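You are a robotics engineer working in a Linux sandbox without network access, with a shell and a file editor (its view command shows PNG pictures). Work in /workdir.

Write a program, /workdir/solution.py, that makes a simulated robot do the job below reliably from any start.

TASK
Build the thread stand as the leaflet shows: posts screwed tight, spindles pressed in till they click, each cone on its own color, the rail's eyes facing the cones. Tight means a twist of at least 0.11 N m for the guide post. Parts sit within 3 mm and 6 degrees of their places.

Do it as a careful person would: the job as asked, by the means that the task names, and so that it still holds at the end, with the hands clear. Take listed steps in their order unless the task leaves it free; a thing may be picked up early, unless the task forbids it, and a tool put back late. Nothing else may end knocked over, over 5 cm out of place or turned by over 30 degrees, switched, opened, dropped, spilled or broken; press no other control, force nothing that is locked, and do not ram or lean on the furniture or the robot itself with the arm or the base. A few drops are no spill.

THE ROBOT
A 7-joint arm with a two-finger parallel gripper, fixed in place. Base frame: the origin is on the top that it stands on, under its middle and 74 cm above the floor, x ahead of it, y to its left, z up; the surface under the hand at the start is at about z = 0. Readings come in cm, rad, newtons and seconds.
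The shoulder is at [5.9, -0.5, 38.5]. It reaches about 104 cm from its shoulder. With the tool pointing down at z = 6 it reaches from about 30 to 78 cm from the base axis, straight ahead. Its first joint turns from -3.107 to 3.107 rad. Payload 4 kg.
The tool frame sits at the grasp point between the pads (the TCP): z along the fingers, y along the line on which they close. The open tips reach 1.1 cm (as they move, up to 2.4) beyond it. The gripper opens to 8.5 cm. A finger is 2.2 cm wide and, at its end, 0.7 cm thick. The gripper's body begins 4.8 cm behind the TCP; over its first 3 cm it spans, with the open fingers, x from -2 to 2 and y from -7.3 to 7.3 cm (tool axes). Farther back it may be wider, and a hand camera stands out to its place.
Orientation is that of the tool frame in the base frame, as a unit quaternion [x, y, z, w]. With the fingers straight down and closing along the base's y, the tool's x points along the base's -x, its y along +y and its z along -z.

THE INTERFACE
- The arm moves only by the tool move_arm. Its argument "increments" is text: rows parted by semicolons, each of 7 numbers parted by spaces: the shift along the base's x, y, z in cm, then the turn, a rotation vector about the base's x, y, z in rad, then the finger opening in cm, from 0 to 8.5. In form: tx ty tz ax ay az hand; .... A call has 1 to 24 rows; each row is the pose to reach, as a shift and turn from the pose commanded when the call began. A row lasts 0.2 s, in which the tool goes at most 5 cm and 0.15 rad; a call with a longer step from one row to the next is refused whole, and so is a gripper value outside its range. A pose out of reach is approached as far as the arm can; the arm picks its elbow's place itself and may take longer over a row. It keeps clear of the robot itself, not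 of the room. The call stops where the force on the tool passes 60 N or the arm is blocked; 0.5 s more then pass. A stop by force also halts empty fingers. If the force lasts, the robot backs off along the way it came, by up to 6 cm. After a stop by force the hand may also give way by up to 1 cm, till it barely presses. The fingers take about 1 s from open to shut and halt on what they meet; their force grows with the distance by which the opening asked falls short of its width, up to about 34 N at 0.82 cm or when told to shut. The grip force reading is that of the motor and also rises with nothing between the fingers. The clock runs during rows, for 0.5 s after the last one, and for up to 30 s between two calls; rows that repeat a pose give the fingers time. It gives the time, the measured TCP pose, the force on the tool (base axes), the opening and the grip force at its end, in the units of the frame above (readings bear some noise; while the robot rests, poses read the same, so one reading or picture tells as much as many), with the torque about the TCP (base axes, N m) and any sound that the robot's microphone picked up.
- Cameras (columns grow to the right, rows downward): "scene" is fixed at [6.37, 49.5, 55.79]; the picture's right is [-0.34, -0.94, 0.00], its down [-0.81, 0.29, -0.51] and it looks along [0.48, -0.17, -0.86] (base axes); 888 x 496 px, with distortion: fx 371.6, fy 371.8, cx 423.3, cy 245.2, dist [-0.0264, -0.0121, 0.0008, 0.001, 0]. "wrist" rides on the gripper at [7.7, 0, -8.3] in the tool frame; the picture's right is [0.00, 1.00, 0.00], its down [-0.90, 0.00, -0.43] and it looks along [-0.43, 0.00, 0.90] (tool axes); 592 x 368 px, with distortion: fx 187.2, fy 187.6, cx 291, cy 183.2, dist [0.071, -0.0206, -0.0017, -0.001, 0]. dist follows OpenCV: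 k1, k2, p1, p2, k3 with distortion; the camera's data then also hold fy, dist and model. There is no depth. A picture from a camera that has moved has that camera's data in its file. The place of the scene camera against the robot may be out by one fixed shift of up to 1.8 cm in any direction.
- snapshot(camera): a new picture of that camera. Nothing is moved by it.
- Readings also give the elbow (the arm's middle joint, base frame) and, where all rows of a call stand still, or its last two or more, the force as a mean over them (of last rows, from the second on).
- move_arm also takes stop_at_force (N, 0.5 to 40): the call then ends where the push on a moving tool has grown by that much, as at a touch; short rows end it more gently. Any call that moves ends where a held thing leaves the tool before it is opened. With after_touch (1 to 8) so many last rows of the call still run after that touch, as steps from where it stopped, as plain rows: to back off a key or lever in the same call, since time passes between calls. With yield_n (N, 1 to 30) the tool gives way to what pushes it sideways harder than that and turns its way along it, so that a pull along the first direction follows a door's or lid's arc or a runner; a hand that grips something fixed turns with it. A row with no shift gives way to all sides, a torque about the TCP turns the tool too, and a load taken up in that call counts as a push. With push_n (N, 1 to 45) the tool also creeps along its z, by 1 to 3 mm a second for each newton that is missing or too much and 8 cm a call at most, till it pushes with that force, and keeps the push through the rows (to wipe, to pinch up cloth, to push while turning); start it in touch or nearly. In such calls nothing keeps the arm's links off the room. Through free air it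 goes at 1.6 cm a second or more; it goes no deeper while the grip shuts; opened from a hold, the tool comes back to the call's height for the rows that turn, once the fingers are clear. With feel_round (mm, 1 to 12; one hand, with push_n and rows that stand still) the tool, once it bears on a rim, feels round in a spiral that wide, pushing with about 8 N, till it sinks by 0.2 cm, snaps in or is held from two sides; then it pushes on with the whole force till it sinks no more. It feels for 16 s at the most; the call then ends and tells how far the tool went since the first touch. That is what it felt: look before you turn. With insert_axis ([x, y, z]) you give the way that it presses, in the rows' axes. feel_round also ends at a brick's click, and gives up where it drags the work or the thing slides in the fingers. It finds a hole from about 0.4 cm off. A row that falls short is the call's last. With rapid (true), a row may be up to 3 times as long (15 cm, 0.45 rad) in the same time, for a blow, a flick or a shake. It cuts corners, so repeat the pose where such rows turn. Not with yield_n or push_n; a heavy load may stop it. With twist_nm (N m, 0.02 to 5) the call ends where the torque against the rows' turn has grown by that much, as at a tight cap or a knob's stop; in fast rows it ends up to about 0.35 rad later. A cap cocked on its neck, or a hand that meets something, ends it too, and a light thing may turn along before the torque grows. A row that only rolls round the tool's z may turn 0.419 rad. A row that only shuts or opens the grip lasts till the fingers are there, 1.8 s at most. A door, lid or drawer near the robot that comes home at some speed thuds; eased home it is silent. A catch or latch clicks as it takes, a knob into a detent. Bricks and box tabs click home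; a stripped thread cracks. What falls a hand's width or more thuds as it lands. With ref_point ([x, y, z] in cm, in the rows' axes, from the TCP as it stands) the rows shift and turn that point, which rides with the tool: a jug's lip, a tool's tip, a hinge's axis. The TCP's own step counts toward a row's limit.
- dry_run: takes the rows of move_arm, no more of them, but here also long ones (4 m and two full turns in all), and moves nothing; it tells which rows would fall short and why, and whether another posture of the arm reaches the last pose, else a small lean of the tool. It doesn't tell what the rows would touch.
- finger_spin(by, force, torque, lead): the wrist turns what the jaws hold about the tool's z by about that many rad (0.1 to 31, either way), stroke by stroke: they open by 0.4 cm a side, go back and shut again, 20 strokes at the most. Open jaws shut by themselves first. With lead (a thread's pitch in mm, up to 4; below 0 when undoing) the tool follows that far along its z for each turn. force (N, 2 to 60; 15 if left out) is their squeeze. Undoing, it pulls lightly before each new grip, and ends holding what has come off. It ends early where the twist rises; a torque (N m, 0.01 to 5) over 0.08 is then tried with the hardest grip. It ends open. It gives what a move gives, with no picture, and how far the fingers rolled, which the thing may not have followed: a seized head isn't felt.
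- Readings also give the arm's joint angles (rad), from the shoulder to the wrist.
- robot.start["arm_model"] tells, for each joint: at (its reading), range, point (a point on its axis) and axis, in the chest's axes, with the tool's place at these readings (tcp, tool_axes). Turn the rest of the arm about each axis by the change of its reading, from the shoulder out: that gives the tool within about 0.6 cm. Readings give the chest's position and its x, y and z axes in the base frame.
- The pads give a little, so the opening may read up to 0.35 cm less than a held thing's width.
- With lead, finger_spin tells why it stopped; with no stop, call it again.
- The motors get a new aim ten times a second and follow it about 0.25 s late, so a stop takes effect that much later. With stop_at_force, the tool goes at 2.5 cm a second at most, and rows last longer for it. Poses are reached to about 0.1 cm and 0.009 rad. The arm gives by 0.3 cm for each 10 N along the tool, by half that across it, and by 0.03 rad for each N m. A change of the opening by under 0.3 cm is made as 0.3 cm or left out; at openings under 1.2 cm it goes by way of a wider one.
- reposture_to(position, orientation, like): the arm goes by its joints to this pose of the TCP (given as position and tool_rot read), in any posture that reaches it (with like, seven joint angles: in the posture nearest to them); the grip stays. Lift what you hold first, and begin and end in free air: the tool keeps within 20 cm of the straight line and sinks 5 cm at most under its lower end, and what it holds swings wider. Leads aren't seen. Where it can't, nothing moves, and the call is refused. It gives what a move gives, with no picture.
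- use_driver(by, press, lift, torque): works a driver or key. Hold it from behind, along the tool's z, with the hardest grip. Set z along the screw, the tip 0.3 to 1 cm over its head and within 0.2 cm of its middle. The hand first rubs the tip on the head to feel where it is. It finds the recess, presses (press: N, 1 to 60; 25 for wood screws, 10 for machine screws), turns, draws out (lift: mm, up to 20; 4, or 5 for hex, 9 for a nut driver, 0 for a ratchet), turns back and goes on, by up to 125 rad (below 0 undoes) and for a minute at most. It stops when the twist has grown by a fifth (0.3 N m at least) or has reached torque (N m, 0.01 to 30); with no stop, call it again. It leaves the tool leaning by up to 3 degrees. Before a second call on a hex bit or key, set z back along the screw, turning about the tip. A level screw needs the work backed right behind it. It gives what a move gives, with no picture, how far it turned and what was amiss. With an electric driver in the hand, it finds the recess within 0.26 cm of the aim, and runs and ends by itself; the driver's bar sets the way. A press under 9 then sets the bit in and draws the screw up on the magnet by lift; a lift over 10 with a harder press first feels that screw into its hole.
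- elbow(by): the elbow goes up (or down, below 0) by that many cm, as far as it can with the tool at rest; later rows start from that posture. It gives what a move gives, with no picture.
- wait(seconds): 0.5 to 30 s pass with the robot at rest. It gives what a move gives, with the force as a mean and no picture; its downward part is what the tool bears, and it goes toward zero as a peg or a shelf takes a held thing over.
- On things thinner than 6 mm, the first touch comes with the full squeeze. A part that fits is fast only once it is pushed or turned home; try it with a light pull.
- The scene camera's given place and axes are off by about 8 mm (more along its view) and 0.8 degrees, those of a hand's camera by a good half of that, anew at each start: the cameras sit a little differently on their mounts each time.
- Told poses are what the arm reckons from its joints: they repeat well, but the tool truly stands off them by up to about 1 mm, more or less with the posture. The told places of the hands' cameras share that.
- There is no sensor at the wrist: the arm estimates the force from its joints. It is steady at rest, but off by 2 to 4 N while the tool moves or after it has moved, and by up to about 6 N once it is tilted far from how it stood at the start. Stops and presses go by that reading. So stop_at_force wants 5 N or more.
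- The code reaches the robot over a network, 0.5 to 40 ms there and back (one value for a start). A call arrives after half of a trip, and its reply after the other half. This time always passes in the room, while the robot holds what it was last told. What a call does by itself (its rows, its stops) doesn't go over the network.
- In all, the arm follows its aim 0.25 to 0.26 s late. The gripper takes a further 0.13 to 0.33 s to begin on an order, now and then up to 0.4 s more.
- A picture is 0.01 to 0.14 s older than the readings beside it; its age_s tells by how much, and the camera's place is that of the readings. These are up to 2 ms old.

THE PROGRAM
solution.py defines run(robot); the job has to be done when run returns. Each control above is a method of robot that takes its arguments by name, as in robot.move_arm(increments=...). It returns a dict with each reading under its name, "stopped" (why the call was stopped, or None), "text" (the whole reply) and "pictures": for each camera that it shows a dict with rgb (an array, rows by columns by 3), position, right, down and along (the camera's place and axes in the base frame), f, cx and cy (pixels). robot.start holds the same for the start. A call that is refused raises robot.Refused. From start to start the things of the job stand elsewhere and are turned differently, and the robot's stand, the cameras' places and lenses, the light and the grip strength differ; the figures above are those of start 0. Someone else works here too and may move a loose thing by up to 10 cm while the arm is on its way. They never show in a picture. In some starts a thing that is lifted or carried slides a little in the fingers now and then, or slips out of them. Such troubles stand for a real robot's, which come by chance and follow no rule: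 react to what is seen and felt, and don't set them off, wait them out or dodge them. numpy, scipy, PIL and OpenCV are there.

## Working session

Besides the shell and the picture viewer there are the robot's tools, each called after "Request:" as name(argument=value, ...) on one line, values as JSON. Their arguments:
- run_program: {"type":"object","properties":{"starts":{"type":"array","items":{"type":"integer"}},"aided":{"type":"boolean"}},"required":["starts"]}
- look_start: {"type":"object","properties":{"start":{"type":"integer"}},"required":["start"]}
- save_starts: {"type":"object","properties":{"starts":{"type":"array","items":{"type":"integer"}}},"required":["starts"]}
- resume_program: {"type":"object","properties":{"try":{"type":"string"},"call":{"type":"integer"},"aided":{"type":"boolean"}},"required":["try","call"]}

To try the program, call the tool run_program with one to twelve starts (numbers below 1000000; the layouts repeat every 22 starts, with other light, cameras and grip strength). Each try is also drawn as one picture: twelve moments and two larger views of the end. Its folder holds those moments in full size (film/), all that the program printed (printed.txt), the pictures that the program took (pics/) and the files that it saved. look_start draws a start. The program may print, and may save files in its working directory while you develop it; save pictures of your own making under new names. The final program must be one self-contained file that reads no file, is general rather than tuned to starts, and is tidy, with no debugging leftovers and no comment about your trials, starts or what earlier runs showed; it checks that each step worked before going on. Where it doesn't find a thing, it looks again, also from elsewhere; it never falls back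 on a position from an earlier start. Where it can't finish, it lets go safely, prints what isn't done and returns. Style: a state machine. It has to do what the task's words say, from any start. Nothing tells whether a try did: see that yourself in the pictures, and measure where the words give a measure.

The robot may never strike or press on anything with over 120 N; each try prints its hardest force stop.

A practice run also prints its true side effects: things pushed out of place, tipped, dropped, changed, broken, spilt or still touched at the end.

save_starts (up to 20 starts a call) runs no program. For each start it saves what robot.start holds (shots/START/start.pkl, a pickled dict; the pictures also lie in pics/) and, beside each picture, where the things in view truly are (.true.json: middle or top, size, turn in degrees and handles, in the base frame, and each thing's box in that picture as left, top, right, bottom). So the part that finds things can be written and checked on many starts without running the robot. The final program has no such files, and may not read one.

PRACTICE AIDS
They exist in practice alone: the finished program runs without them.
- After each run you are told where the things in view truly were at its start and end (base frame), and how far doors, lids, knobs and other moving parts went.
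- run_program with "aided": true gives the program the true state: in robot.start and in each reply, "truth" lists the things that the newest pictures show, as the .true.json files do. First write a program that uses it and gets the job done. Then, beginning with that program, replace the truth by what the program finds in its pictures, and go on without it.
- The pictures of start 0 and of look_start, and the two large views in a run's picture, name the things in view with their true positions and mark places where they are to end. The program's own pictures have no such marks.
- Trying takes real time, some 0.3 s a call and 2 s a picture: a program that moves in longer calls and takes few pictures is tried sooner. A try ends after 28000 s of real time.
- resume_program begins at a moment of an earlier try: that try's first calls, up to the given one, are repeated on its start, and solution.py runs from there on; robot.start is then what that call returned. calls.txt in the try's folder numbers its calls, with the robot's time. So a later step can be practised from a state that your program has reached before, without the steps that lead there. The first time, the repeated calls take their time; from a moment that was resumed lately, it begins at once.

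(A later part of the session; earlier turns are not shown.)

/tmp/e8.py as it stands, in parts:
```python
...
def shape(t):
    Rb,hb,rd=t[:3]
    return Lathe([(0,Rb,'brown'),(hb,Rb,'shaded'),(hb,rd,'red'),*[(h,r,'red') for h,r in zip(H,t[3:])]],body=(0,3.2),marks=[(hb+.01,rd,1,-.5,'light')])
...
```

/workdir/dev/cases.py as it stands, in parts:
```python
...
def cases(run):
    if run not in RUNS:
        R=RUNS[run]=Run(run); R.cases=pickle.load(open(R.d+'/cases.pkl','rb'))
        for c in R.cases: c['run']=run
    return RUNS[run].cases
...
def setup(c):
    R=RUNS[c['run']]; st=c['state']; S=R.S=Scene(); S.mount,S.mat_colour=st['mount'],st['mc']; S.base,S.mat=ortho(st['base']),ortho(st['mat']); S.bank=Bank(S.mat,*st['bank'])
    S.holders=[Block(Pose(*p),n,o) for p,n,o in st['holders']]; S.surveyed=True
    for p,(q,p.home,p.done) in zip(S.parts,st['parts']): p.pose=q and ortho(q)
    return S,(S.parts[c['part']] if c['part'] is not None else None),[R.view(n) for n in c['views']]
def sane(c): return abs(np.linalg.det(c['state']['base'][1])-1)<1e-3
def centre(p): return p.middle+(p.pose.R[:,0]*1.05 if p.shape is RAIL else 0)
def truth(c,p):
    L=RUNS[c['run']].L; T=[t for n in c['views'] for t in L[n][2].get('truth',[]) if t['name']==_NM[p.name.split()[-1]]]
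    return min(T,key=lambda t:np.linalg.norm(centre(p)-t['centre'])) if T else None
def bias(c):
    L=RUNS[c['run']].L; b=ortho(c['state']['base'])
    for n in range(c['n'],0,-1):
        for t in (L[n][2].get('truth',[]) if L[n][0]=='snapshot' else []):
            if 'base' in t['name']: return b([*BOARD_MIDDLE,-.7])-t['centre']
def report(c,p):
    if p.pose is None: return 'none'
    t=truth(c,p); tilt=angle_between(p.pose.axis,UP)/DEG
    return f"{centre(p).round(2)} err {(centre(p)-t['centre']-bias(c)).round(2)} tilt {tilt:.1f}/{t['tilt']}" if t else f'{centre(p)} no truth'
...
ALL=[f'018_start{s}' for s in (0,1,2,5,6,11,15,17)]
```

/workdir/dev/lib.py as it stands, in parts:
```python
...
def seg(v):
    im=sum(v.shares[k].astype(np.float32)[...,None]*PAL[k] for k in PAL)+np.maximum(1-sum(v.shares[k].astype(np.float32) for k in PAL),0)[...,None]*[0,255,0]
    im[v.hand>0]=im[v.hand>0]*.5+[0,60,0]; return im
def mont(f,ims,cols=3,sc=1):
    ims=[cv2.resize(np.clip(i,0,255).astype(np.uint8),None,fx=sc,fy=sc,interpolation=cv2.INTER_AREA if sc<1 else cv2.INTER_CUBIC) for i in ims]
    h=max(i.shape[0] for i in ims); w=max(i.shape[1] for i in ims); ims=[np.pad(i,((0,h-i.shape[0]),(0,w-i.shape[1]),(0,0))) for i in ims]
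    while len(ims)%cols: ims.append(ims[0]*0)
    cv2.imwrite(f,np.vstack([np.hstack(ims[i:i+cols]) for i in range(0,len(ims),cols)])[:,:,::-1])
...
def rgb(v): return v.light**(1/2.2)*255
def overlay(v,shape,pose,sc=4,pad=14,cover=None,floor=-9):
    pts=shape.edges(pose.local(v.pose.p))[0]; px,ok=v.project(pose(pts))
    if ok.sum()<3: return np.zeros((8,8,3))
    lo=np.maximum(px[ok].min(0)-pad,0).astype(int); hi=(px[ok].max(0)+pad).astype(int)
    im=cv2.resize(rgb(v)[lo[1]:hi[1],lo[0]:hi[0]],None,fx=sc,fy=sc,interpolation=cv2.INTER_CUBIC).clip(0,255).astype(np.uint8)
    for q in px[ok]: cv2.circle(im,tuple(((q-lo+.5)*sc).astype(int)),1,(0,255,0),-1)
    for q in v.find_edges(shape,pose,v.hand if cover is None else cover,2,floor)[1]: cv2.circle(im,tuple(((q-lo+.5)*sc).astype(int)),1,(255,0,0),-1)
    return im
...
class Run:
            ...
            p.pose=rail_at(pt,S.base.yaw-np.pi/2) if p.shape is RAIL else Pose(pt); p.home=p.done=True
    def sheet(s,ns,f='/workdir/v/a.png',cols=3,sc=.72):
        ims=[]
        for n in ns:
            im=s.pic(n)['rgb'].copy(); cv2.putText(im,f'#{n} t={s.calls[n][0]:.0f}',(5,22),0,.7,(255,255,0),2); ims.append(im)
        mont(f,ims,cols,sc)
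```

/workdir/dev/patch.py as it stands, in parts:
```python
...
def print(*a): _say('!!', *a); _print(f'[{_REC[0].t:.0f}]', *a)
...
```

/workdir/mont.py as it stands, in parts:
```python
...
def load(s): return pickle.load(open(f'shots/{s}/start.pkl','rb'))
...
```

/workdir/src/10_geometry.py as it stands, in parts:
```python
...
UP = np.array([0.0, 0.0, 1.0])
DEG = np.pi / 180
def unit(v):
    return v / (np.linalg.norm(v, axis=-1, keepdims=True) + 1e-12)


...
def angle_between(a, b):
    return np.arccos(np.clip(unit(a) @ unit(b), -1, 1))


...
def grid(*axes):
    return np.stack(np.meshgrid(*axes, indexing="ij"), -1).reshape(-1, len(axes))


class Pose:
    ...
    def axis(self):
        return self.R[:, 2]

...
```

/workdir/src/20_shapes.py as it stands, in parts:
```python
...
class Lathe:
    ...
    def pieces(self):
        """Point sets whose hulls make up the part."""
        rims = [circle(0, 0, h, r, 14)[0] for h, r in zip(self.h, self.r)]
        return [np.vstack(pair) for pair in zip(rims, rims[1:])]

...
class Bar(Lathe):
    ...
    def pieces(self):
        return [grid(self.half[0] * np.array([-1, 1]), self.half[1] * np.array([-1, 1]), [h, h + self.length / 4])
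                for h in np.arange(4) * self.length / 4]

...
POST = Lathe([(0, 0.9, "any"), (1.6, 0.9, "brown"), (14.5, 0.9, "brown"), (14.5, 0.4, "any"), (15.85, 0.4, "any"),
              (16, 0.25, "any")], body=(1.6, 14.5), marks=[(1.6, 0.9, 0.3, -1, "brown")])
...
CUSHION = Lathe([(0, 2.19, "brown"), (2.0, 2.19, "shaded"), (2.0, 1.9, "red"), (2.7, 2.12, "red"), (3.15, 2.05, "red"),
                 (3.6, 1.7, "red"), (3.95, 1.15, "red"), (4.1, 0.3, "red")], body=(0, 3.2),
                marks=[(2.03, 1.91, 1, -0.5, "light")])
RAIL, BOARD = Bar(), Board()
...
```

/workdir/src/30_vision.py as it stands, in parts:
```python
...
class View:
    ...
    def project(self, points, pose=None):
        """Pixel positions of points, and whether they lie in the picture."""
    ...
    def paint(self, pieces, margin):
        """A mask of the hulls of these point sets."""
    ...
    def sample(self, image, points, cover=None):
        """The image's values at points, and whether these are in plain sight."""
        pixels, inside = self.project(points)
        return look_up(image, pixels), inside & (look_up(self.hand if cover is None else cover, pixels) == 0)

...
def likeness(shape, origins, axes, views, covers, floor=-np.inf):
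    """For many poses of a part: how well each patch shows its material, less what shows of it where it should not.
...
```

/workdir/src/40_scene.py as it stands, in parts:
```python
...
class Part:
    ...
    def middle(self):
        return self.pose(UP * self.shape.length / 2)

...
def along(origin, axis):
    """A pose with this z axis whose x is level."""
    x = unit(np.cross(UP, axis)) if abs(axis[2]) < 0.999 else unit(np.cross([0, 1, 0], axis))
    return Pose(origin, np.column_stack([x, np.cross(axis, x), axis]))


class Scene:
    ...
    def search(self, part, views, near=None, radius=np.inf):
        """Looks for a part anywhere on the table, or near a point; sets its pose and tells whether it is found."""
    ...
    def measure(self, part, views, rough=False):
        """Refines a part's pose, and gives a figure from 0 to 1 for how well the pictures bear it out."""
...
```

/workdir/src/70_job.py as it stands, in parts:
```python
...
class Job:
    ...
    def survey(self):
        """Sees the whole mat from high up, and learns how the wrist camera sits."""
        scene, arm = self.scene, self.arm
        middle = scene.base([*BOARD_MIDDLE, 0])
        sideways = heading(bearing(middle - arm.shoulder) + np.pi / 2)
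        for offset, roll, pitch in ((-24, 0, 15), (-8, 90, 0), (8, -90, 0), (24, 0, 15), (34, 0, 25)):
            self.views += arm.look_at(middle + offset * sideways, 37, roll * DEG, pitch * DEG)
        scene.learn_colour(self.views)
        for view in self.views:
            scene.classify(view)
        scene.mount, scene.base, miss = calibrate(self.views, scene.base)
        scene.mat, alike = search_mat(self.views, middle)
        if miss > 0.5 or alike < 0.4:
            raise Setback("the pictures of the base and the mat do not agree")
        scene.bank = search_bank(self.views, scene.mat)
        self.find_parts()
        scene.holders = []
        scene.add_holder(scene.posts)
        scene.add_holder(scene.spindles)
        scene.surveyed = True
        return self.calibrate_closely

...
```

```bash
cd /workdir; cat > /tmp/p1.py <<'E'
exec(open('/workdir/dev/cases.py').read())
def rev(pose): return along(pose(POST.length*UP),-pose.axis)
ims=[]
for run in ALL:
    for c in cases(run):
        if c['kind'] in('measure','search') and c['part'] in (4,5) and c['views'] and c['caller']!='calibrate_closely':
            S,p,vs=setup(c)
            if c['kind']=='search':
                if c['n']<45 or not S.search(p,vs): continue
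            else: S.measure(p,vs,c['caller']=='inspect')
            t=truth(c,p)
            if not t or (p.upright and t['tilt']<20 and c['caller']=='verify'): continue
            out=[]
            for pose in (p.pose,rev(p.pose)):
                covers=S.covers(p,vs); r=[]
                for v,cv in zip(vs,covers):
                    across=unit(np.cross(pose.axis,v.pose.p-pose.p)); front=np.cross(across,pose.axis)
                    front*=np.sign(front@(v.pose.p-pose.p))
                    pts=np.array([pose.p+h*pose.axis+.9*(np.cos(a)*front+np.sin(a)*across) for h in(.4,.8,1.2) for a in(-.9,-.6,0,.6,.9)])
                    col,ok=v.sample(v.colour,pts,cv); y=v.sample(v.shares['yellow'],pts,cv)[0]; w=v.sample(v.shares['warm'],pts,cv)[0]
                    if ok.any(): r.append((y[ok].mean(),w[ok].mean()))
                out.append(np.mean(r,0).round(2) if r else None)
            print(run[4:],c['n'],c['caller'][:8],report(c,p),out)
            if run.endswith('t5') and c['n'] in(82,107,111,125):
                ims+=[overlay(v,POST,p.pose,3,25) for v in vs]
mont('/workdir/v/a.png',ims,3)
E
OMP_NUM_THREADS=1 python3 /tmp/p1.py
```

```text
start0 46 approach [59.46 19.74  9.29] err [0.14 0.2  0.09] tilt 0.1/0 [array([0.06, 0.93], dtype=float32), array([0.01, 0.79], dtype=float32)]
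start0 61 seen_sea [27.04 53.7  11.89] err [0.   0.07 0.08] tilt 0.2/0 [array([0.13, 1.26], dtype=float32), array([0.01, 1.  ], dtype=float32)]
start0 66 approach [65.67 26.05  9.3 ] err [ 0.17 -0.03  0.09] tilt 0.6/0 [array([0.08, 0.96], dtype=float32), array([0.  , 0.87], dtype=float32)]
start0 80 seen_sea [43.5  41.53 11.89] err [0.05 0.01 0.09] tilt 0.1/0 [array([0.18, 1.3 ], dtype=float32), array([0.12, 1.23], dtype=float32)]
start0 309 find_pin [27.09 53.41 11.9 ] err [ 0.09 -0.21  0.1 ] tilt 0.4/0 [array([0.14, 0.6 ], dtype=float32), None]
start0 326 seen_sea [27.11 52.04 11.9 ] err [ 0.15 -1.27  0.1 ] tilt 0.0/0 [array([0.09, 1.04], dtype=float32), None]
start0 326 seen_sea [27.11 52.04 11.9 ] err [ 0.15 -1.27  0.1 ] tilt 0.0/0 [array([0.09, 1.04], dtype=float32), None]
start0 326 seen_sea [43.46 41.42 11.89] err [0.1  0.22 0.09] tilt 0.8/0 [array([0.08, 1.04], dtype=float32), array([ 0.  , -0.98], dtype=float32)]
start0 326 seen_sea [43.46 41.42 11.89] err [0.1  0.22 0.09] tilt 0.8/0 [array([0.08, 1.04], dtype=float32), array([ 0.  , -0.98], dtype=float32)]
start1 46 approach [58.38 13.32  9.3 ] err [-0.   -0.03  0.02] tilt 0.6/0 [array([0.05, 0.88], dtype=float32), array([0.01, 0.96], dtype=float32)]
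start1 60 seen_sea [43.79 27.75 11.9 ] err [-0.04  0.05  0.01] tilt 0.2/0 [array([0.24, 1.37], dtype=float32), array([0.08, 0.99], dtype=float32)]
start1 64 approach [64.78 19.69  9.3 ] err [ 0.02 -0.09  0.02] tilt 0.7/0 [array([0.07, 0.93], dtype=float32), array([0.  , 0.96], dtype=float32)]
start1 78 seen_sea [29.29 42.1  11.9 ] err [ 0.   -0.02  0.01] tilt 0.1/0 [array([0.44, 1.43], dtype=float32), array([0.06, 1.16], dtype=float32)]
start2 47 approach [68.91  8.89  9.29] err [0.2  0.04 0.09] tilt 0.1/0 [array([0.04, 0.88], dtype=float32), array([0.  , 0.93], dtype=float32)]
start2 61 seen_sea [54.37 23.36 11.89] err [ 0.03 -0.03  0.09] tilt 0.2/0 [array([0.23, 1.32], dtype=float32), array([0.06, 0.98], dtype=float32)]
start2 65 approach [75.24 14.97  9.29] err [ 0.12 -0.1   0.09] tilt 0.2/0 [array([0.06, 0.93], dtype=float32), array([0.  , 0.83], dtype=float32)]
start2 79 seen_sea [40.14 37.9  11.89] err [-0.02 -0.01  0.09] tilt 0.1/0 [array([0.28, 1.33], dtype=float32), array([0.06, 1.02], dtype=float32)]
start5 47 approach [61.23 15.79  9.29] err [0.09 0.12 0.02] tilt 0.1/0 [array([0.05, 0.89], dtype=float32), array([0. , 0.8], dtype=float32)]
start5 61 seen_sea [46.75 30.26 11.89] err [ 0.02 -0.01  0.02] tilt 0.1/0 [array([0.11, 1.23], dtype=float32), array([0.03, 0.94], dtype=float32)]
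start5 65 approach [67.62 21.96  9.3 ] err [-0.02 -0.17  0.03] tilt 0.5/0 [array([0.07, 0.94], dtype=float32), array([0.  , 0.84], dtype=float32)]
start5 82 inspect [59.7  26.   10.84] err [ 3.28 -0.62  7.07] tilt 4.8/86 [array([0.  , 0.79], dtype=float32), array([0.03, 0.77], dtype=float32)]
start5 82 inspect [56.36 26.53  2.9 ] err [-0.06 -0.09 -0.87] tilt 80.1/86 [array([0.16, 0.91], dtype=float32), array([0.39, 1.12], dtype=float32)]
start5 86 approach [56.43 26.22  2.9 ] err [ 0.01 -0.4  -0.87] tilt 80.0/86 [array([0.  , 0.97], dtype=float32), array([0.65, 1.43], dtype=float32)]
start5 107 inspect [13.02 60.88  2.23] err [ 0.2  -0.05  0.06] tilt 89.8/90 [array([0.12, 0.47], dtype=float32), array([0.39, 1.14], dtype=float32)]
start5 111 approach [12.96 60.8   2.17] err [ 0.14 -0.12 -0.  ] tilt 89.6/90 [array([0.06, 1.09], dtype=float32), array([0.16, 1.06], dtype=float32)]
start5 125 seen_sea [32.39 44.49 12.29] err [-0.2  -0.13  0.42] tilt 1.1/175 [array([0.03, 0.96], dtype=float32), array([0.  , 0.41], dtype=float32)]
start5 130 seen_sea [32.65 44.6  12.29] err [0.   0.01 0.42] tilt 2.9/175 [array([0.04, 0.94], dtype=float32), array([0.6 , 1.32], dtype=float32)]
start5 134 seen_sea [32.52 44.55 12.33] err [-0.13 -0.02  0.46] tilt 2.1/175 [array([0.04, 0.89], dtype=float32), array([0.56, 1.26], dtype=float32)]
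start5 142 inspect [32.66 44.59 12.31] err [ 0.01 -0.02  0.44] tilt 1.5/175 [array([0.04, 0.95], dtype=float32), array([0.31, 1.21], dtype=float32)]
start5 154 find_par [32.37 44.63 12.36] err [-0.24  0.04  0.49] tilt 2.0/175 [array([0.06, 0.93], dtype=float32), array([0.8 , 1.49], dtype=float32)]
start5 159 approach [32.45 44.12 12.3 ] err [-0.18 -0.45  0.43] tilt 1.1/175 [array([0.06, 0.92], dtype=float32), array([0.68, 1.44], dtype=float32)]
start5 176 seen_sea [32.76 44.53 12.29] err [3.24 6.53 9.02] tilt 1.0/73 [array([0.04, 0.8 ], dtype=float32), array([0. , 0.5], dtype=float32)]
start5 176 seen_sea [32.76 44.53 12.29] err [3.24 6.53 9.02] tilt 1.0/73 [array([0.04, 0.8 ], dtype=float32), array([0. , 0.5], dtype=float32)]
start5 181 seen_sea [33.   44.86 12.31] err [3.49 6.87 9.04] tilt 1.7/73 [array([0.06, 0.88], dtype=float32), array([0.01, 0.43], dtype=float32)]
start5 181 seen_sea [33.   44.86 12.31] err [3.49 6.87 9.04] tilt 1.7/73 [array([0.06, 0.88], dtype=float32), array([0.01, 0.43], dtype=float32)]
start5 185 seen_sea [32.78 44.58 12.32] err [3.27 6.59 9.05] tilt 1.8/73 [array([0.06, 0.89], dtype=float32), array([0.02, 0.52], dtype=float32)]
start5 185 seen_sea [32.78 44.58 12.32] err [3.27 6.59 9.05] tilt 1.8/73 [array([0.06, 0.89], dtype=float32), array([0.02, 0.52], dtype=float32)]
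start5 193 inspect [33.03 42.83 12.3 ] err [3.5  4.88 9.03] tilt 1.5/73 [array([0.28, 1.23], dtype=float32), array([0.02, 0.55], dtype=float32)]
start5 193 inspect [29.49 37.94  3.06] err [-0.04  0.   -0.21] tilt 73.3/73 [array([0.48, 1.31], dtype=float32), array([0.25, 1.2 ], dtype=float32)]
start5 198 approach [29.39 37.81  2.8 ] err [-0.17 -0.12 -0.47] tilt 74.0/73 [array([0.01, 0.47], dtype=float32), array([0.04, 1.1 ], dtype=float32)]
start5 207 inspect [29.49 37.93  3.17] err [-0.06 -0.03 -0.1 ] tilt 72.5/73 [array([0.53, 1.3 ], dtype=float32), array([0.23, 1.15], dtype=float32)]
start5 211 approach [29.33 37.75  2.95] err [-0.22 -0.18 -0.32] tilt 72.6/73 [array([0.01, 0.48], dtype=float32), array([0.  , 0.97], dtype=float32)]
start5 220 inspect [29.44 37.9   3.38] err [-0.09 -0.05  0.11] tilt 70.5/73 [array([0.52, 1.29], dtype=float32), array([0.19, 1.14], dtype=float32)]
start5 224 approach [29.23 37.61  3.02] err [-0.31 -0.32 -0.25] tilt 71.4/73 [array([0.01, 0.52], dtype=float32), array([0.01, 0.84], dtype=float32)]
start5 233 inspect [29.43 37.93  3.38] err [-0.11 -0.05  0.11] tilt 70.4/73 [array([0.55, 1.32], dtype=float32), array([0.2 , 1.15], dtype=float32)]
start5 237 approach [29.29 37.72  3.08] err [-0.25 -0.22 -0.19] tilt 71.5/73 [array([0.01, 0.5 ], dtype=float32), array([0.01, 0.87], dtype=float32)]
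start5 246 inspect [29.44 37.92  3.35] err [-0.09 -0.05  0.08] tilt 70.5/73 [array([0.55, 1.32], dtype=float32), array([0.2 , 1.15], dtype=float32)]
start5 250 approach [29.23 37.67  3.05] err [-0.32 -0.25 -0.22] tilt 71.4/73 [array([0.01, 0.51], dtype=float32), array([0.01, 0.85], dtype=float32)]
start5 259 inspect [29.45 37.89  3.34] err [-0.09 -0.05  0.07] tilt 70.5/73 [array([0.54, 1.31], dtype=float32), array([0.2 , 1.15], dtype=float32)]
start5 263 approach [29.18 37.61  2.97] err [-0.36 -0.32 -0.3 ] tilt 71.5/73 [array([0.01, 0.53], dtype=float32), array([0.01, 0.86], dtype=float32)]
start5 272 inspect [29.45 37.89  3.38] err [-0.11  0.01  0.11] tilt 70.4/73 [array([0.6 , 1.33], dtype=float32), array([0.2 , 1.15], dtype=float32)]
start5 276 approach [29.32 37.67  3.07] err [-0.26 -0.26 -0.2 ] tilt 71.6/73 [array([0.01, 0.53], dtype=float32), array([0.01, 0.9 ], dtype=float32)]
start5 285 inspect [29.45 37.88  3.37] err [-0.09 -0.06  0.1 ] tilt 70.5/73 [array([0.56, 1.32], dtype=float32), array([0.19, 1.15], dtype=float32)]
start5 289 approach [29.21 37.75  3.02] err [-0.34 -0.17 -0.25] tilt 71.6/73 [array([0.02, 0.55], dtype=float32), array([0.01, 0.9 ], dtype=float32)]
start5 303 seen_sea [32.22 44.83 12.28] err [-0.07 -0.07  0.01] tilt 0.4/0 [array([0.05, 1.13], dtype=float32), array([0.01, 0.76], dtype=float32)]
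start5 307 approach [32.28 44.83 12.29] err [-0.07 -0.03  0.02] tilt 0.2/0 [array([0.17, 1.25], dtype=float32), array([0.  , 0.87], dtype=float32)]
start5 316 seen_sea [32.27 44.86 11.89] err [-0.07  0.01  0.02] tilt 0.2/0 [array([0.13, 1.25], dtype=float32), array([0.02, 0.85], dtype=float32)]
start6 46 approach [69.76 20.37  9.29] err [ 0.02  0.09 -0.01] tilt 0.1/0 [array([0.07, 0.97], dtype=float32), array([0.01, 1.03], dtype=float32)]
start6 61 seen_sea [35.66 50.55 11.89] err [-0.05 -0.05 -0.01] tilt 0.1/0 [array([0.17, 1.24], dtype=float32), array([0.02, 0.91], dtype=float32)]
start6 65 approach [63.36 13.89  9.3 ] err [-0.  -0.1 -0. ] tilt 0.5/0 [array([0.06, 0.92], dtype=float32), array([0.  , 0.97], dtype=float32)]
start6 79 seen_sea [51.07 37.15 11.89] err [ 0.04 -0.07 -0.01] tilt 0.1/0 [array([0.29, 1.32], dtype=float32), array([0.03, 1.18], dtype=float32)]
start6 234 find_pin [51.09 37.18 11.9 ] err [ 0.03 -0.09  0.  ] tilt 0.1/0 [None, None]
start6 249 seen_sea [35.75 50.6  11.89] err [-0.02 -0.05 -0.01] tilt 0.2/0 [array([0.48, 1.53], dtype=float32), None]
start6 249 seen_sea [51.11 37.21 11.88] err [ 0.05 -0.05 -0.02] tilt 0.2/0 [array([0.17, 1.33], dtype=float32), None]
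start11 47 approach [65.39  6.82  9.29] err [0.13 0.07 0.  ] tilt 0.2/0 [array([0.05, 0.87], dtype=float32), array([0.01, 0.88], dtype=float32)]
start11 61 seen_sea [50.56 17.85 11.9 ] err [-0.01 -0.05  0.01] tilt 0.2/0 [array([0.1 , 1.23], dtype=float32), array([0.07, 0.86], dtype=float32)]
start11 65 approach [71.66 13.11  9.3 ] err [ 0.1  -0.11  0.01] tilt 0.5/0 [array([0.07, 0.94], dtype=float32), array([0.  , 0.88], dtype=float32)]
start11 79 seen_sea [39.68 35.09 11.89] err [0.05 0.03 0.01] tilt 0.1/0 [array([0.1 , 1.27], dtype=float32), array([0.01, 0.71], dtype=float32)]
start15 47 approach [63.52 13.67  9.3 ] err [-0.02 -0.02  0.02] tilt 0.5/0 [array([0.05, 0.89], dtype=float32), array([0.  , 0.99], dtype=float32)]
start15 61 seen_sea [49.64 26.11 11.9 ] err [-0.03  0.03  0.02] tilt 0.4/0 [array([0.12, 1.29], dtype=float32), array([0.07, 0.9 ], dtype=float32)]
start15 65 approach [69.84 20.02  9.3 ] err [-0.01 -0.15  0.02] tilt 0.8/0 [array([0.07, 0.94], dtype=float32), array([0.  , 0.92], dtype=float32)]
start15 82 inspect [63.27 25.22 11.24] err [-4.33  2.97  1.97] tilt 1.9/0 [array([0.03, 0.69], dtype=float32), array([0.02, 0.61], dtype=float32)]
start15 82 inspect [67.59 22.18  9.27] err [-0.01 -0.07 -0.01] tilt 0.3/0 [array([0.01, 0.39], dtype=float32), array([0.01, 0.84], dtype=float32)]
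start15 86 approach [67.59 22.19  9.3 ] err [-0.01 -0.06  0.02] tilt 0.2/0 [array([0.01, 0.63], dtype=float32), array([0.  , 1.05], dtype=float32)]
start15 103 seen_sea [38.76 43.38 12.3 ] err [-0.03 -0.09  0.02] tilt 0.3/0 [array([0.39, 1.39], dtype=float32), array([0.07, 1.05], dtype=float32)]
start15 107 approach [38.75 43.35 12.29] err [-0.01 -0.09  0.02] tilt 0.1/0 [array([0.17, 1.26], dtype=float32), array([0.  , 0.99], dtype=float32)]
start15 116 seen_sea [38.75 43.41 11.89] err [-0.06 -0.08  0.02] tilt 0.2/0 [array([0.23, 1.34], dtype=float32), array([0., 1.], dtype=float32)]
start15 357 find_pin [49.73 26.4  11.9 ] err [0.03 0.22 0.02] tilt 0.8/0 [array([0.07, 0.22], dtype=float32), None]
start15 376 seen_sea [50.33 26.58 11.9 ] err [0.66 0.4  0.02] tilt 0.2/0 [array([0.24, 1.15], dtype=float32), array([0.07, 1.  ], dtype=float32)]
start15 376 seen_sea [50.33 26.58 11.9 ] err [0.66 0.4  0.02] tilt 0.2/0 [array([0.24, 1.15], dtype=float32), array([0.07, 1.  ], dtype=float32)]
start15 380 seen_sea [50.73 26.83 11.9 ] err [1.05 0.69 0.02] tilt 0.0/0 [None, None]
start15 380 seen_sea [50.73 26.83 11.9 ] err [1.05 0.69 0.02] tilt 0.0/0 [None, None]
start15 384 seen_sea [50.9  27.61 11.9 ] err [1.21 1.46 0.03] tilt 2.5/0 [array([0.1 , 1.01], dtype=float32), array([0.08, 1.  ], dtype=float32)]
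start15 384 seen_sea [50.9  27.61 11.9 ] err [1.21 1.46 0.03] tilt 2.5/0 [array([0.1 , 1.01], dtype=float32), array([0.08, 1.  ], dtype=float32)]
start15 392 seen_sea [49.67 26.11 11.9 ] err [-0.03 -0.02  0.03] tilt 0.5/0 [array([0.23, 1.28], dtype=float32), None]
start15 392 seen_sea [49.67 26.11 11.9 ] err [-0.03 -0.02  0.03] tilt 0.5/0 [array([0.23, 1.28], dtype=float32), None]
start15 392 seen_sea [36.97 44.46 11.9 ] err [-1.83  1.02  0.02] tilt 0.1/0 [array([0.09, 1.15], dtype=float32), array([ 0.  , -0.09], dtype=float32)]
start15 392 seen_sea [36.97 44.46 11.9 ] err [-1.83  1.02  0.02] tilt 0.1/0 [array([0.09, 1.15], dtype=float32), array([ 0.  , -0.09], dtype=float32)]
start17 47 approach [63.29 13.94  9.29] err [ 0.09  0.14 -0.  ] tilt 0.2/0 [array([0.06, 0.9 ], dtype=float32), array([0.01, 0.83], dtype=float32)]
start17 61 seen_sea [52.16 26.09 11.9 ] err [-0.03 -0.03  0.  ] tilt 0.1/0 [array([0.2 , 1.31], dtype=float32), array([0.08, 1.02], dtype=float32)]
start17 65 approach [69.61 20.2   9.3 ] err [ 0.12 -0.13  0.  ] tilt 0.6/0 [array([0.07, 0.95], dtype=float32), array([0.  , 0.88], dtype=float32)]
start17 80 seen_sea [34.92 36.95 11.9 ] err [ 0.01 -0.01  0.  ] tilt 0.3/0 [array([0.22, 1.37], dtype=float32), array([0.07, 1.19], dtype=float32)]
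start17 318 find_pin [52.19 26.12 11.9 ] err [-0.02  0.04  0.01] tilt 0.1/0 [None, None]
start17 333 seen_sea [52.2  26.03 11.9 ] err [-0.09 -0.19  0.  ] tilt 0.3/0 [array([0.71, 1.78], dtype=float32), None]
start17 333 seen_sea [35.02 36.68 11.89] err [ 0.02 -0.44 -0.  ] tilt 0.1/0 [array([0.14, 1.38], dtype=float32), None]
```

View /workdir/v/a.png

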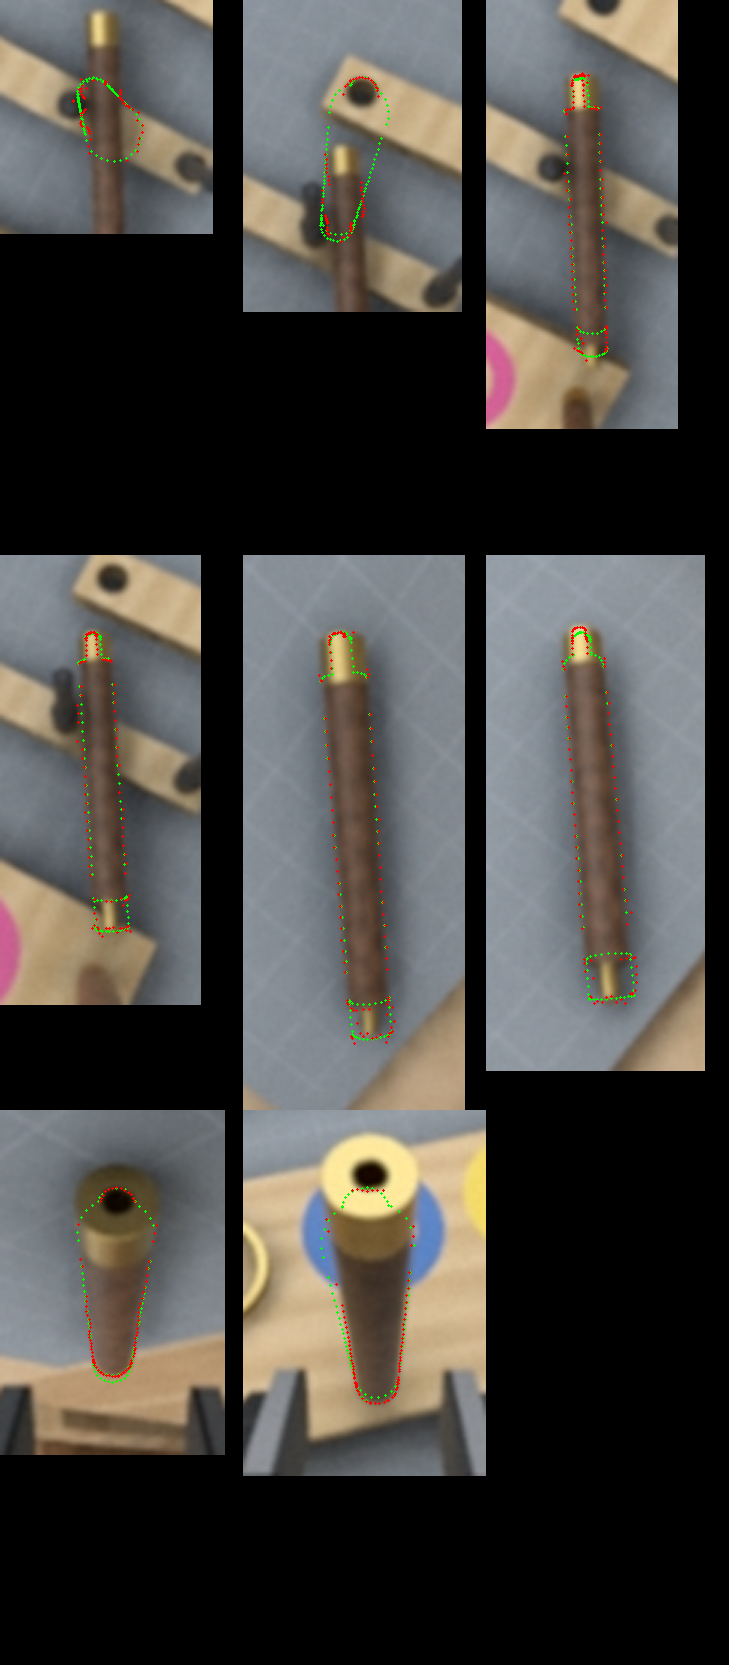

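```bash
cd /workdir; cat > /tmp/p2.py <<'E'
exec(open('/workdir/dev/cases.py').read())
def rev(pose): return along(pose(POST.length*UP),-pose.axis)
def brass(pose,v):
    across=unit(np.cross(pose.axis,v.pose.p-pose.p))
    pts=pose.p+grid([0.62,1.35],[-1,1],[.3,.6,.9,1.2])@np.array([[0,0,0],[0,0,0],pose.axis])
    g=grid([0.62,1.35],[-1,1],[.3,.6,.9,1.2]); pts=pose.p+np.outer(g[:,0]*g[:,1],across)+np.outer(g[:,2],pose.axis)
    c,ok=v.sample(v.colour,pts); c=c.reshape(2,-1,3); ok=ok.reshape(2,-1).all(0)
    return (c[1]-c[0])[ok].mean(0) if ok.any() else np.zeros(3)
for run in ALL[3:4]:
    for c in cases(run):
        if c['kind'] in('measure','search') and c['part'] in (4,5) and c['views'] and c['caller'] in('inspect','approach') and c['n']<240:
            S,p,vs=setup(c)
            if c['kind']=='search':
                if c['n']<45 or not S.search(p,vs): continue
            else: S.measure(p,vs,c['caller']=='inspect')
            if p.upright: continue
            print(run[4:],c['n'],c['caller'][:8],report(c,p),[[brass(pose,v).round(2)[1:] for v in vs] for pose in (p.pose,rev(p.pose))])
ims=[]
for run in ('018_start2','018_start17'):
    k=0
    for c in cases(run):
        if c['part']==9 and c['kind']=='measure' and c['caller'] in('inspect','approach'):
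            S,p,vs=setup(c); q=S.measure(p,vs,c['caller']=='inspect')
            if p.upright: continue
            k+=1
            if k>4: break
            cv=S.covers(p,vs)
            print(run,c['n'],c['caller'],f'{q:.2f}',report(c,p),[likeness(CUSHION,p.pose.p[None],p.pose.axis[None],[v],[x])[0].round(2) for v,x in zip(vs,cv)])
            if k<3:
              for v in vs:
                px=v.project(p.middle[None])[0][0].astype(int); sl=np.s_[max(px[1]-40,0):px[1]+40,max(px[0]-40,0):px[0]+40]
                ims+=[cv2.resize(rgb(v)[sl],None,fx=3,fy=3),cv2.resize(seg(v)[sl],None,fx=3,fy=3)]
mont('/workdir/v/a.png',ims,4)
E
OMP_NUM_THREADS=1 python3 /tmp/p2.py
```

```text
start5 82 inspect [56.36 26.53  2.9 ] err [-0.06 -0.09 -0.87] tilt 80.1/86 [[array([0.09, 0.08], dtype=float32), array([0.1 , 0.19], dtype=float32)], [array([0.41, 0.1 ], dtype=float32), array([0.39, 0.14], dtype=float32)]]
start5 86 approach [56.43 26.22  2.9 ] err [ 0.01 -0.4  -0.87] tilt 80.0/86 [[array([ 0.17, -0.05], dtype=float32)], [array([0.58, 0.15], dtype=float32)]]
start5 107 inspect [13.02 60.88  2.23] err [ 0.2  -0.05  0.06] tilt 89.8/90 [[array([0.06, 0.23], dtype=float32), array([0.06, 0.33], dtype=float32)], [array([0.5 , 0.22], dtype=float32), array([0.43, 0.28], dtype=float32)]]
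start5 111 approach [12.96 60.8   2.17] err [ 0.14 -0.12 -0.  ] tilt 89.6/90 [[array([0.06, 0.44], dtype=float32)], [array([0.48, 0.32], dtype=float32)]]
start5 193 inspect [29.49 37.94  3.06] err [-0.04  0.   -0.21] tilt 73.3/73 [[array([0.18, 0.02], dtype=float32), array([0.2 , 0.08], dtype=float32)], [array([0.03, 0.11], dtype=float32), array([0.07, 0.17], dtype=float32)]]
start5 198 approach [29.39 37.81  2.8 ] err [-0.17 -0.12 -0.47] tilt 74.0/73 [[array([0.03, 0.07], dtype=float32)], [array([0.03, 0.42], dtype=float32)]]
start5 207 inspect [29.49 37.93  3.17] err [-0.06 -0.03 -0.1 ] tilt 72.5/73 [[array([0.24, 0.04], dtype=float32), array([0.11, 0.04], dtype=float32)], [array([0.01, 0.03], dtype=float32), array([0.01, 0.17], dtype=float32)]]
start5 211 approach [29.33 37.75  2.95] err [-0.22 -0.18 -0.32] tilt 72.6/73 [[array([0.03, 0.13], dtype=float32)], [array([0.1 , 0.69], dtype=float32)]]
start5 220 inspect [29.44 37.9   3.38] err [-0.09 -0.05  0.11] tilt 70.5/73 [[array([ 0.24, -0.04], dtype=float32), array([0.09, 0.04], dtype=float32)], [array([0.01, 0.01], dtype=float32), array([0.02, 0.28], dtype=float32)]]
start5 224 approach [29.23 37.61  3.02] err [-0.31 -0.32 -0.25] tilt 71.4/73 [[array([0.04, 0.13], dtype=float32)], [array([0.14, 0.65], dtype=float32)]]
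start5 233 inspect [29.43 37.93  3.38] err [-0.11 -0.05  0.11] tilt 70.4/73 [[array([ 0.25, -0.02], dtype=float32), array([0.11, 0.04], dtype=float32)], [array([0.02, 0.03], dtype=float32), array([0.02, 0.3 ], dtype=float32)]]
start5 237 approach [29.29 37.72  3.08] err [-0.25 -0.22 -0.19] tilt 71.5/73 [[array([0.03, 0.12], dtype=float32)], [array([0.13, 0.69], dtype=float32)]]
018_start2 199 inspect 0.39 [23.93 78.92  2.15] err [-0.06 -0.03  0.05] tilt 90.3/90 [array([0.21]), array([0.24])]
018_start2 219 inspect 0.38 [23.98 78.93  2.15] err [ 0.06 -0.01  0.04] tilt 90.3/90 [array([0.2]), array([0.2])]
018_start2 239 inspect 0.38 [23.96 78.91  2.13] err [ 0.02 -0.03  0.02] tilt 90.3/90 [array([0.2]), array([0.19])]
018_start2 259 inspect 0.37 [23.98 78.95  2.15] err [ 0.01 -0.    0.04] tilt 90.3/90 [array([0.2]), array([0.19])]
018_start17 206 inspect 0.43 [14.4  80.7   2.19] err [-0.01  0.03 -0.01] tilt 90.4/90 [array([0.19]), array([0.3])]
018_start17 210 approach 0.33 [14.43 80.7   2.19] err [0.03 0.03 0.  ] tilt 90.0/90 [array([0.21])]
018_start17 219 inspect 0.43 [14.4 80.7  2.2] err [-0.    0.03  0.01] tilt 90.3/90 [array([0.2]), array([0.3])]
018_start17 223 approach 0.00 [14.4  80.65  2.2 ] err [-0.   -0.02  0.01] tilt 90.0/90 [array([0.19])]
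```

View /workdir/v/a.png

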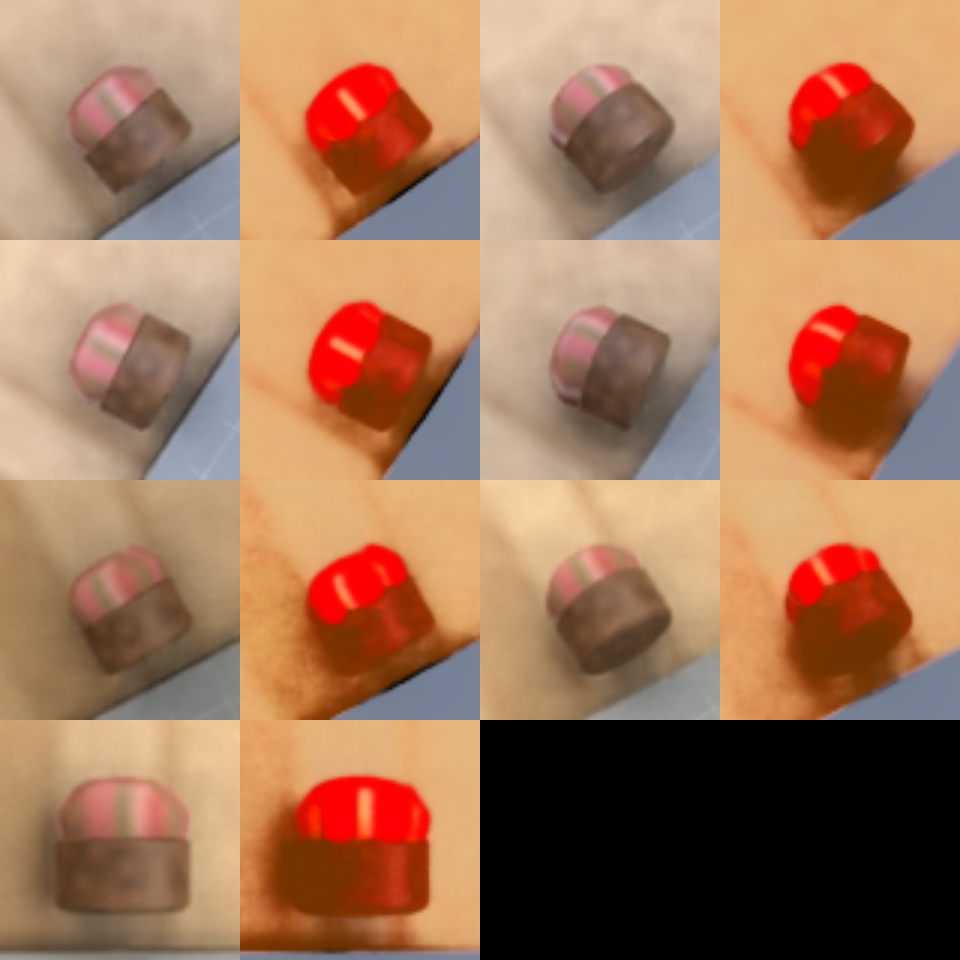

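```bash
cd /workdir; cat > /tmp/p3.py <<'E'
exec(open('/workdir/dev/cases.py').read())
import matplotlib; matplotlib.use('Agg')
E
python3 -c "import matplotlib" ; cat > /tmp/p3.py <<'E'
exec(open('/workdir/dev/cases.py').read())
def rel(v): 
    c=v.colour.copy(); c[...,:2]-=S.mat_colour[:2]; c[...,2]=v.shares['light']/1.5; return c
def pr(n,x): 
    if len(x): print('   ',n,len(x),np.percentile(x,[10,50,90],axis=0).T.round(2).tolist())
for run in ALL:
    done=set()
    for c in cases(run):
        if c['kind']=='measure' and c['part'] in(9,4,5) and c['caller'] in('inspect','approach') and sane(c):
            S,p,vs=setup(c); q=S.measure(p,vs,c['caller']=='inspect'); key=(p.name,p.upright)
            if key in done or q<.3: continue
            done.add(key); print(run,c['n'],key,f'{q:.2f}')
            v=vs[-1]; C=rel(v); pcs=p.shape.pieces(); k=0 if p.shape is CUSHION else 1
            allm=v.paint([p.pose(x) for x in pcs],2); rest=v.paint([p.pose(x) for x in pcs[k+1:]],1)
            m=cv2.erode(v.paint([p.pose(pcs[k])],0),np.ones((3,3),np.uint8))&(rest==0)&(v.hand==0)
            pr('brown',C[m>0])
            ring=(cv2.dilate(allm,np.ones((13,13),np.uint8))>0)&(allm==0)&(v.hand==0)
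            pr('shadow',C[ring&(v.shares['brown']>.3)]); pr('wood',C[ring&(v.shares['wood']>.5)])
E
OMP_NUM_THREADS=1 python3 /tmp/p3.py
```

```text
018_start0 46 ('guide post', True) 0.76
    brown 408 [[0.18, 0.26, 0.3], [-0.31, -0.28, -0.15], [-0.6, -0.54, -0.35]]
    wood 283 [[0.14, 0.17, 0.18], [-0.32, -0.29, -0.21], [0.01, 0.07, 0.13]]
018_start0 274 ('pincushion', True) 0.82
    brown 12 [[0.07, 0.08, 0.1], [-0.05, -0.03, -0.03], [-0.5, -0.4, -0.33]]
018_start1 46 ('guide post', True) 0.74
    brown 386 [[0.23, 0.29, 0.31], [-0.33, -0.29, -0.21], [-0.56, -0.47, -0.36]]
    wood 337 [[0.14, 0.16, 0.18], [-0.31, -0.27, -0.22], [-0.03, 0.09, 0.16]]
018_start2 47 ('guide post', True) 0.77
    brown 394 [[0.23, 0.28, 0.31], [-0.32, -0.28, -0.2], [-0.56, -0.5, -0.42]]
    wood 360 [[0.15, 0.17, 0.19], [-0.3, -0.27, -0.22], [-0.07, 0.08, 0.16]]
018_start2 199 ('pincushion', False) 0.39
    brown 416 [[0.27, 0.3, 0.35], [-0.36, -0.3, -0.22], [-0.8, -0.66, -0.29]]
    shadow 310 [[0.15, 0.19, 0.21], [-0.26, -0.24, -0.19], [-0.57, -0.35, -0.21]]
    wood 870 [[0.17, 0.18, 0.2], [-0.25, -0.23, -0.22], [-0.1, 0.12, 0.16]]
018_start5 47 ('guide post', True) 0.74
    brown 368 [[0.2, 0.28, 0.31], [-0.31, -0.28, -0.17], [-0.55, -0.5, -0.37]]
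    wood 291 [[0.14, 0.17, 0.18], [-0.3, -0.27, -0.22], [-0.04, 0.09, 0.16]]
018_start5 86 ('guide post', False) 0.51
    brown 2105 [[0.17, 0.27, 0.3], [-0.26, -0.22, -0.13], [-1.0, -0.73, -0.59]]
    shadow 659 [[0.15, 0.19, 0.26], [-0.34, -0.28, -0.2], [-0.79, -0.53, -0.3]]
    wood 67 [[0.17, 0.18, 0.2], [-0.32, -0.29, -0.28], [-0.22, -0.18, -0.14]]
018_start6 46 ('guide post', True) 0.77
    brown 379 [[0.21, 0.25, 0.27], [-0.25, -0.22, -0.19], [-0.65, -0.55, -0.44]]
    shadow 75 [[0.21, 0.31, 0.34], [-0.47, -0.37, -0.32], [-0.89, -0.73, -0.32]]
    wood 389 [[0.13, 0.16, 0.18], [-0.31, -0.28, -0.21], [-0.07, 0.04, 0.12]]
018_start6 197 ('pincushion', True) 0.77
    brown 21 [[0.14, 0.16, 0.2], [-0.13, -0.1, -0.08], [-0.54, -0.5, -0.45]]
018_start11 47 ('guide post', True) 0.80
    brown 421 [[0.2, 0.27, 0.3], [-0.32, -0.27, -0.18], [-0.57, -0.49, -0.39]]
    wood 308 [[0.14, 0.16, 0.18], [-0.3, -0.27, -0.21], [-0.01, 0.07, 0.12]]
018_start15 47 ('guide post', True) 0.79
    brown 405 [[0.21, 0.27, 0.3], [-0.32, -0.28, -0.18], [-0.58, -0.5, -0.39]]
    wood 329 [[0.14, 0.17, 0.18], [-0.31, -0.27, -0.22], [-0.06, 0.06, 0.13]]
018_start15 250 ('pincushion', True) 0.81
    brown 128 [[0.18, 0.23, 0.26], [-0.18, -0.15, -0.11], [-0.73, -0.66, -0.58]]
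018_start17 47 ('guide post', True) 0.77
    brown 392 [[0.2, 0.27, 0.3], [-0.32, -0.28, -0.17], [-0.59, -0.52, -0.37]]
    wood 287 [[0.14, 0.16, 0.18], [-0.32, -0.28, -0.21], [0.0, 0.07, 0.12]]
018_start17 206 ('pincushion', False) 0.43
    brown 403 [[0.26, 0.29, 0.33], [-0.36, -0.3, -0.26], [-0.92, -0.82, -0.43]]
    shadow 438 [[0.16, 0.2, 0.24], [-0.29, -0.26, -0.21], [-0.52, -0.35, -0.22]]
    wood 836 [[0.16, 0.17, 0.21], [-0.28, -0.24, -0.23], [-0.1, 0.09, 0.16]]Traceback (most recent call last):
  File "<string>", line 1, in <module>
    import matplotlib
ModuleNotFoundError: No module named 'matplotlib'
```

```bash
cd /workdir; cat > dev/reg.py <<'E'
"""vision regression: python3 dev/reg.py tag [old tag]"""
exec(open('/workdir/dev/cases.py').read())
import os
out={}
for run in (os.environ.get('RUNS','').split() or ALL):
    seen={}
    for i,c in enumerate(cases(run)):
        if c['kind'] not in('measure','search') or not sane(c) or not c['views'] or c['part'] is None: continue
        key=(c['kind'],c['caller'],c['part']); seen[key]=seen.get(key,0)+1
        if seen[key]>3 or c['kind']=='search' and c['n']<45 and c['part'] not in(4,5,9) or c['state']['mat'] is None: continue
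        S,p,vs=setup(c)
        if c['kind']=='search':
            if not S.search(p,vs,*c.get('args',())): out[run,i]=(c['n'],'search',p.name,0,np.zeros(3),0); continue
            q=S.measure(p,vs)
        else: q=S.measure(p,vs,*c.get('args',()))
        t=truth(c,p); b=bias(c)
        if not t: continue
        tilt=angle_between(p.pose.axis,UP)/DEG if p.shape is not RAIL else np.arccos(abs(p.pose.R[2,1]))/DEG
        out[run,i]=(c['n'],c['caller'][:7],p.name,q,centre(p)-t['centre']-(0 if b is None else b),tilt-t['tilt'])
pickle.dump(out,open(f'/tmp/reg_{sys.argv[1]}.pkl','wb'))
if len(sys.argv)>2:
    old=pickle.load(open(f'/tmp/reg_{sys.argv[2]}.pkl','rb')); D={}
    for k,r in out.items():
        if k not in old: continue
        o=old[k]; D.setdefault(r[2].split()[-1],[]).append((o[3],r[3],np.linalg.norm(o[4]),np.linalg.norm(r[4])))
        if abs(r[3]-o[3])>.07 or np.linalg.norm(r[4]-o[4])>.15 or abs(r[5]-o[5])>2: print(k[0][4:],*r[:3],f'q {o[3]:.2f}>{r[3]:.2f}',o[4].round(2),r[4].round(2),f'{o[5]:.1f}>{r[5]:.1f}')
    for k,d in D.items(): print(k,len(d),np.median(d,0))
E
cat dev/replay.py
```

```text
"""python3 dev/replay.py run...: replays a try with its own program and saves each vision call's inputs as cases.pkl"""
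import sys,pickle,glob,json,cv2,numpy as np,os
class End(BaseException): pass
def replay(run):
    d=f'/workdir/runs/{run}'; src=open(d+'/solution.py').read().split('# ================= DEV ONLY')[0]; G={}; exec(compile(src,'sol','exec'),G); G['print']=lambda *a:None
    L=pickle.load(open(d+'/log.pkl','rb'))
    files=sorted(glob.glob(d+'/pics/*.png'),key=lambda f:int(f.split('/')[-1].split('_')[0]))[2:]
    files=dict(zip([i for i,l in enumerate(L) if l[0]=='snapshot'],files))
    class Rb:
        class Refused(Exception): pass
        start=L[0][2]; n=0
        def __getattr__(s,name):
            def call(**kw):
                s.n+=1
                if s.n>=len(L) or L[s.n][0]!=name: print('diverged',s.n); raise End
                r=L[s.n][2]
                if isinstance(r,str): raise s.Refused(r)
                if name=='snapshot': r=dict(r,pictures={k:dict(v,rgb=cv2.imread(files[s.n])[:,:,::-1],n=s.n) for k,v in r['pictures'].items()})
                return r
            return call
    rb=Rb(); V=G['View']; i0=V.__init__
    def init(s,p,*a): i0(s,p,*a); s.n=p['n']
    V.__init__=init; S=G['Scene']; cases=[]; depth=[0]; pp=lambda p:p and (p.p.copy(),p.R.copy())
    def state(s): return dict(mount=s.mount,mc=s.mat_colour,base=pp(s.base),mat=pp(s.mat),bank=s.bank and (s.bank.stations,s.bank.clear),holders=[(pp(h.pose),h.normals,h.offsets) for h in s.holders],parts=[(pp(p.pose),p.home,p.done) for p in s.parts])
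    def hook(name):
        f=getattr(S,name)
        def g(s,*a,**k):
            st=state(s) if not depth[0] else None; depth[0]+=1; r=f(s,*a,**k); depth[0]-=1
            if st:
                part=a[0] if name!='track_base' else None; vs=a[0] if name=='track_base' else a[2] if name=='measure_held' else a[1]; vs=vs if isinstance(vs,list) else [vs]
                cases.append(dict(kind=name,n=rb.n,state=st,part=part and s.parts.index(part),views=[v.n for v in vs],args=a[2:] if name in('measure','search') else (),kw=k,result=r,pose=pp(part.pose if part else s.base),caller=sys._getframe(1).f_code.co_name))
            return r
        setattr(S,name,g)
    for n in('measure','measure_held','search','is_missing','track_base'): hook(n)
    try: G['run'](rb)
    except End: pass
    pickle.dump(cases,open(d+'/cases.pkl','wb')); print(run,len(cases),'cases',rb.n,'/',len(L)-1)
for r in sys.argv[1:]: replay(r)
```

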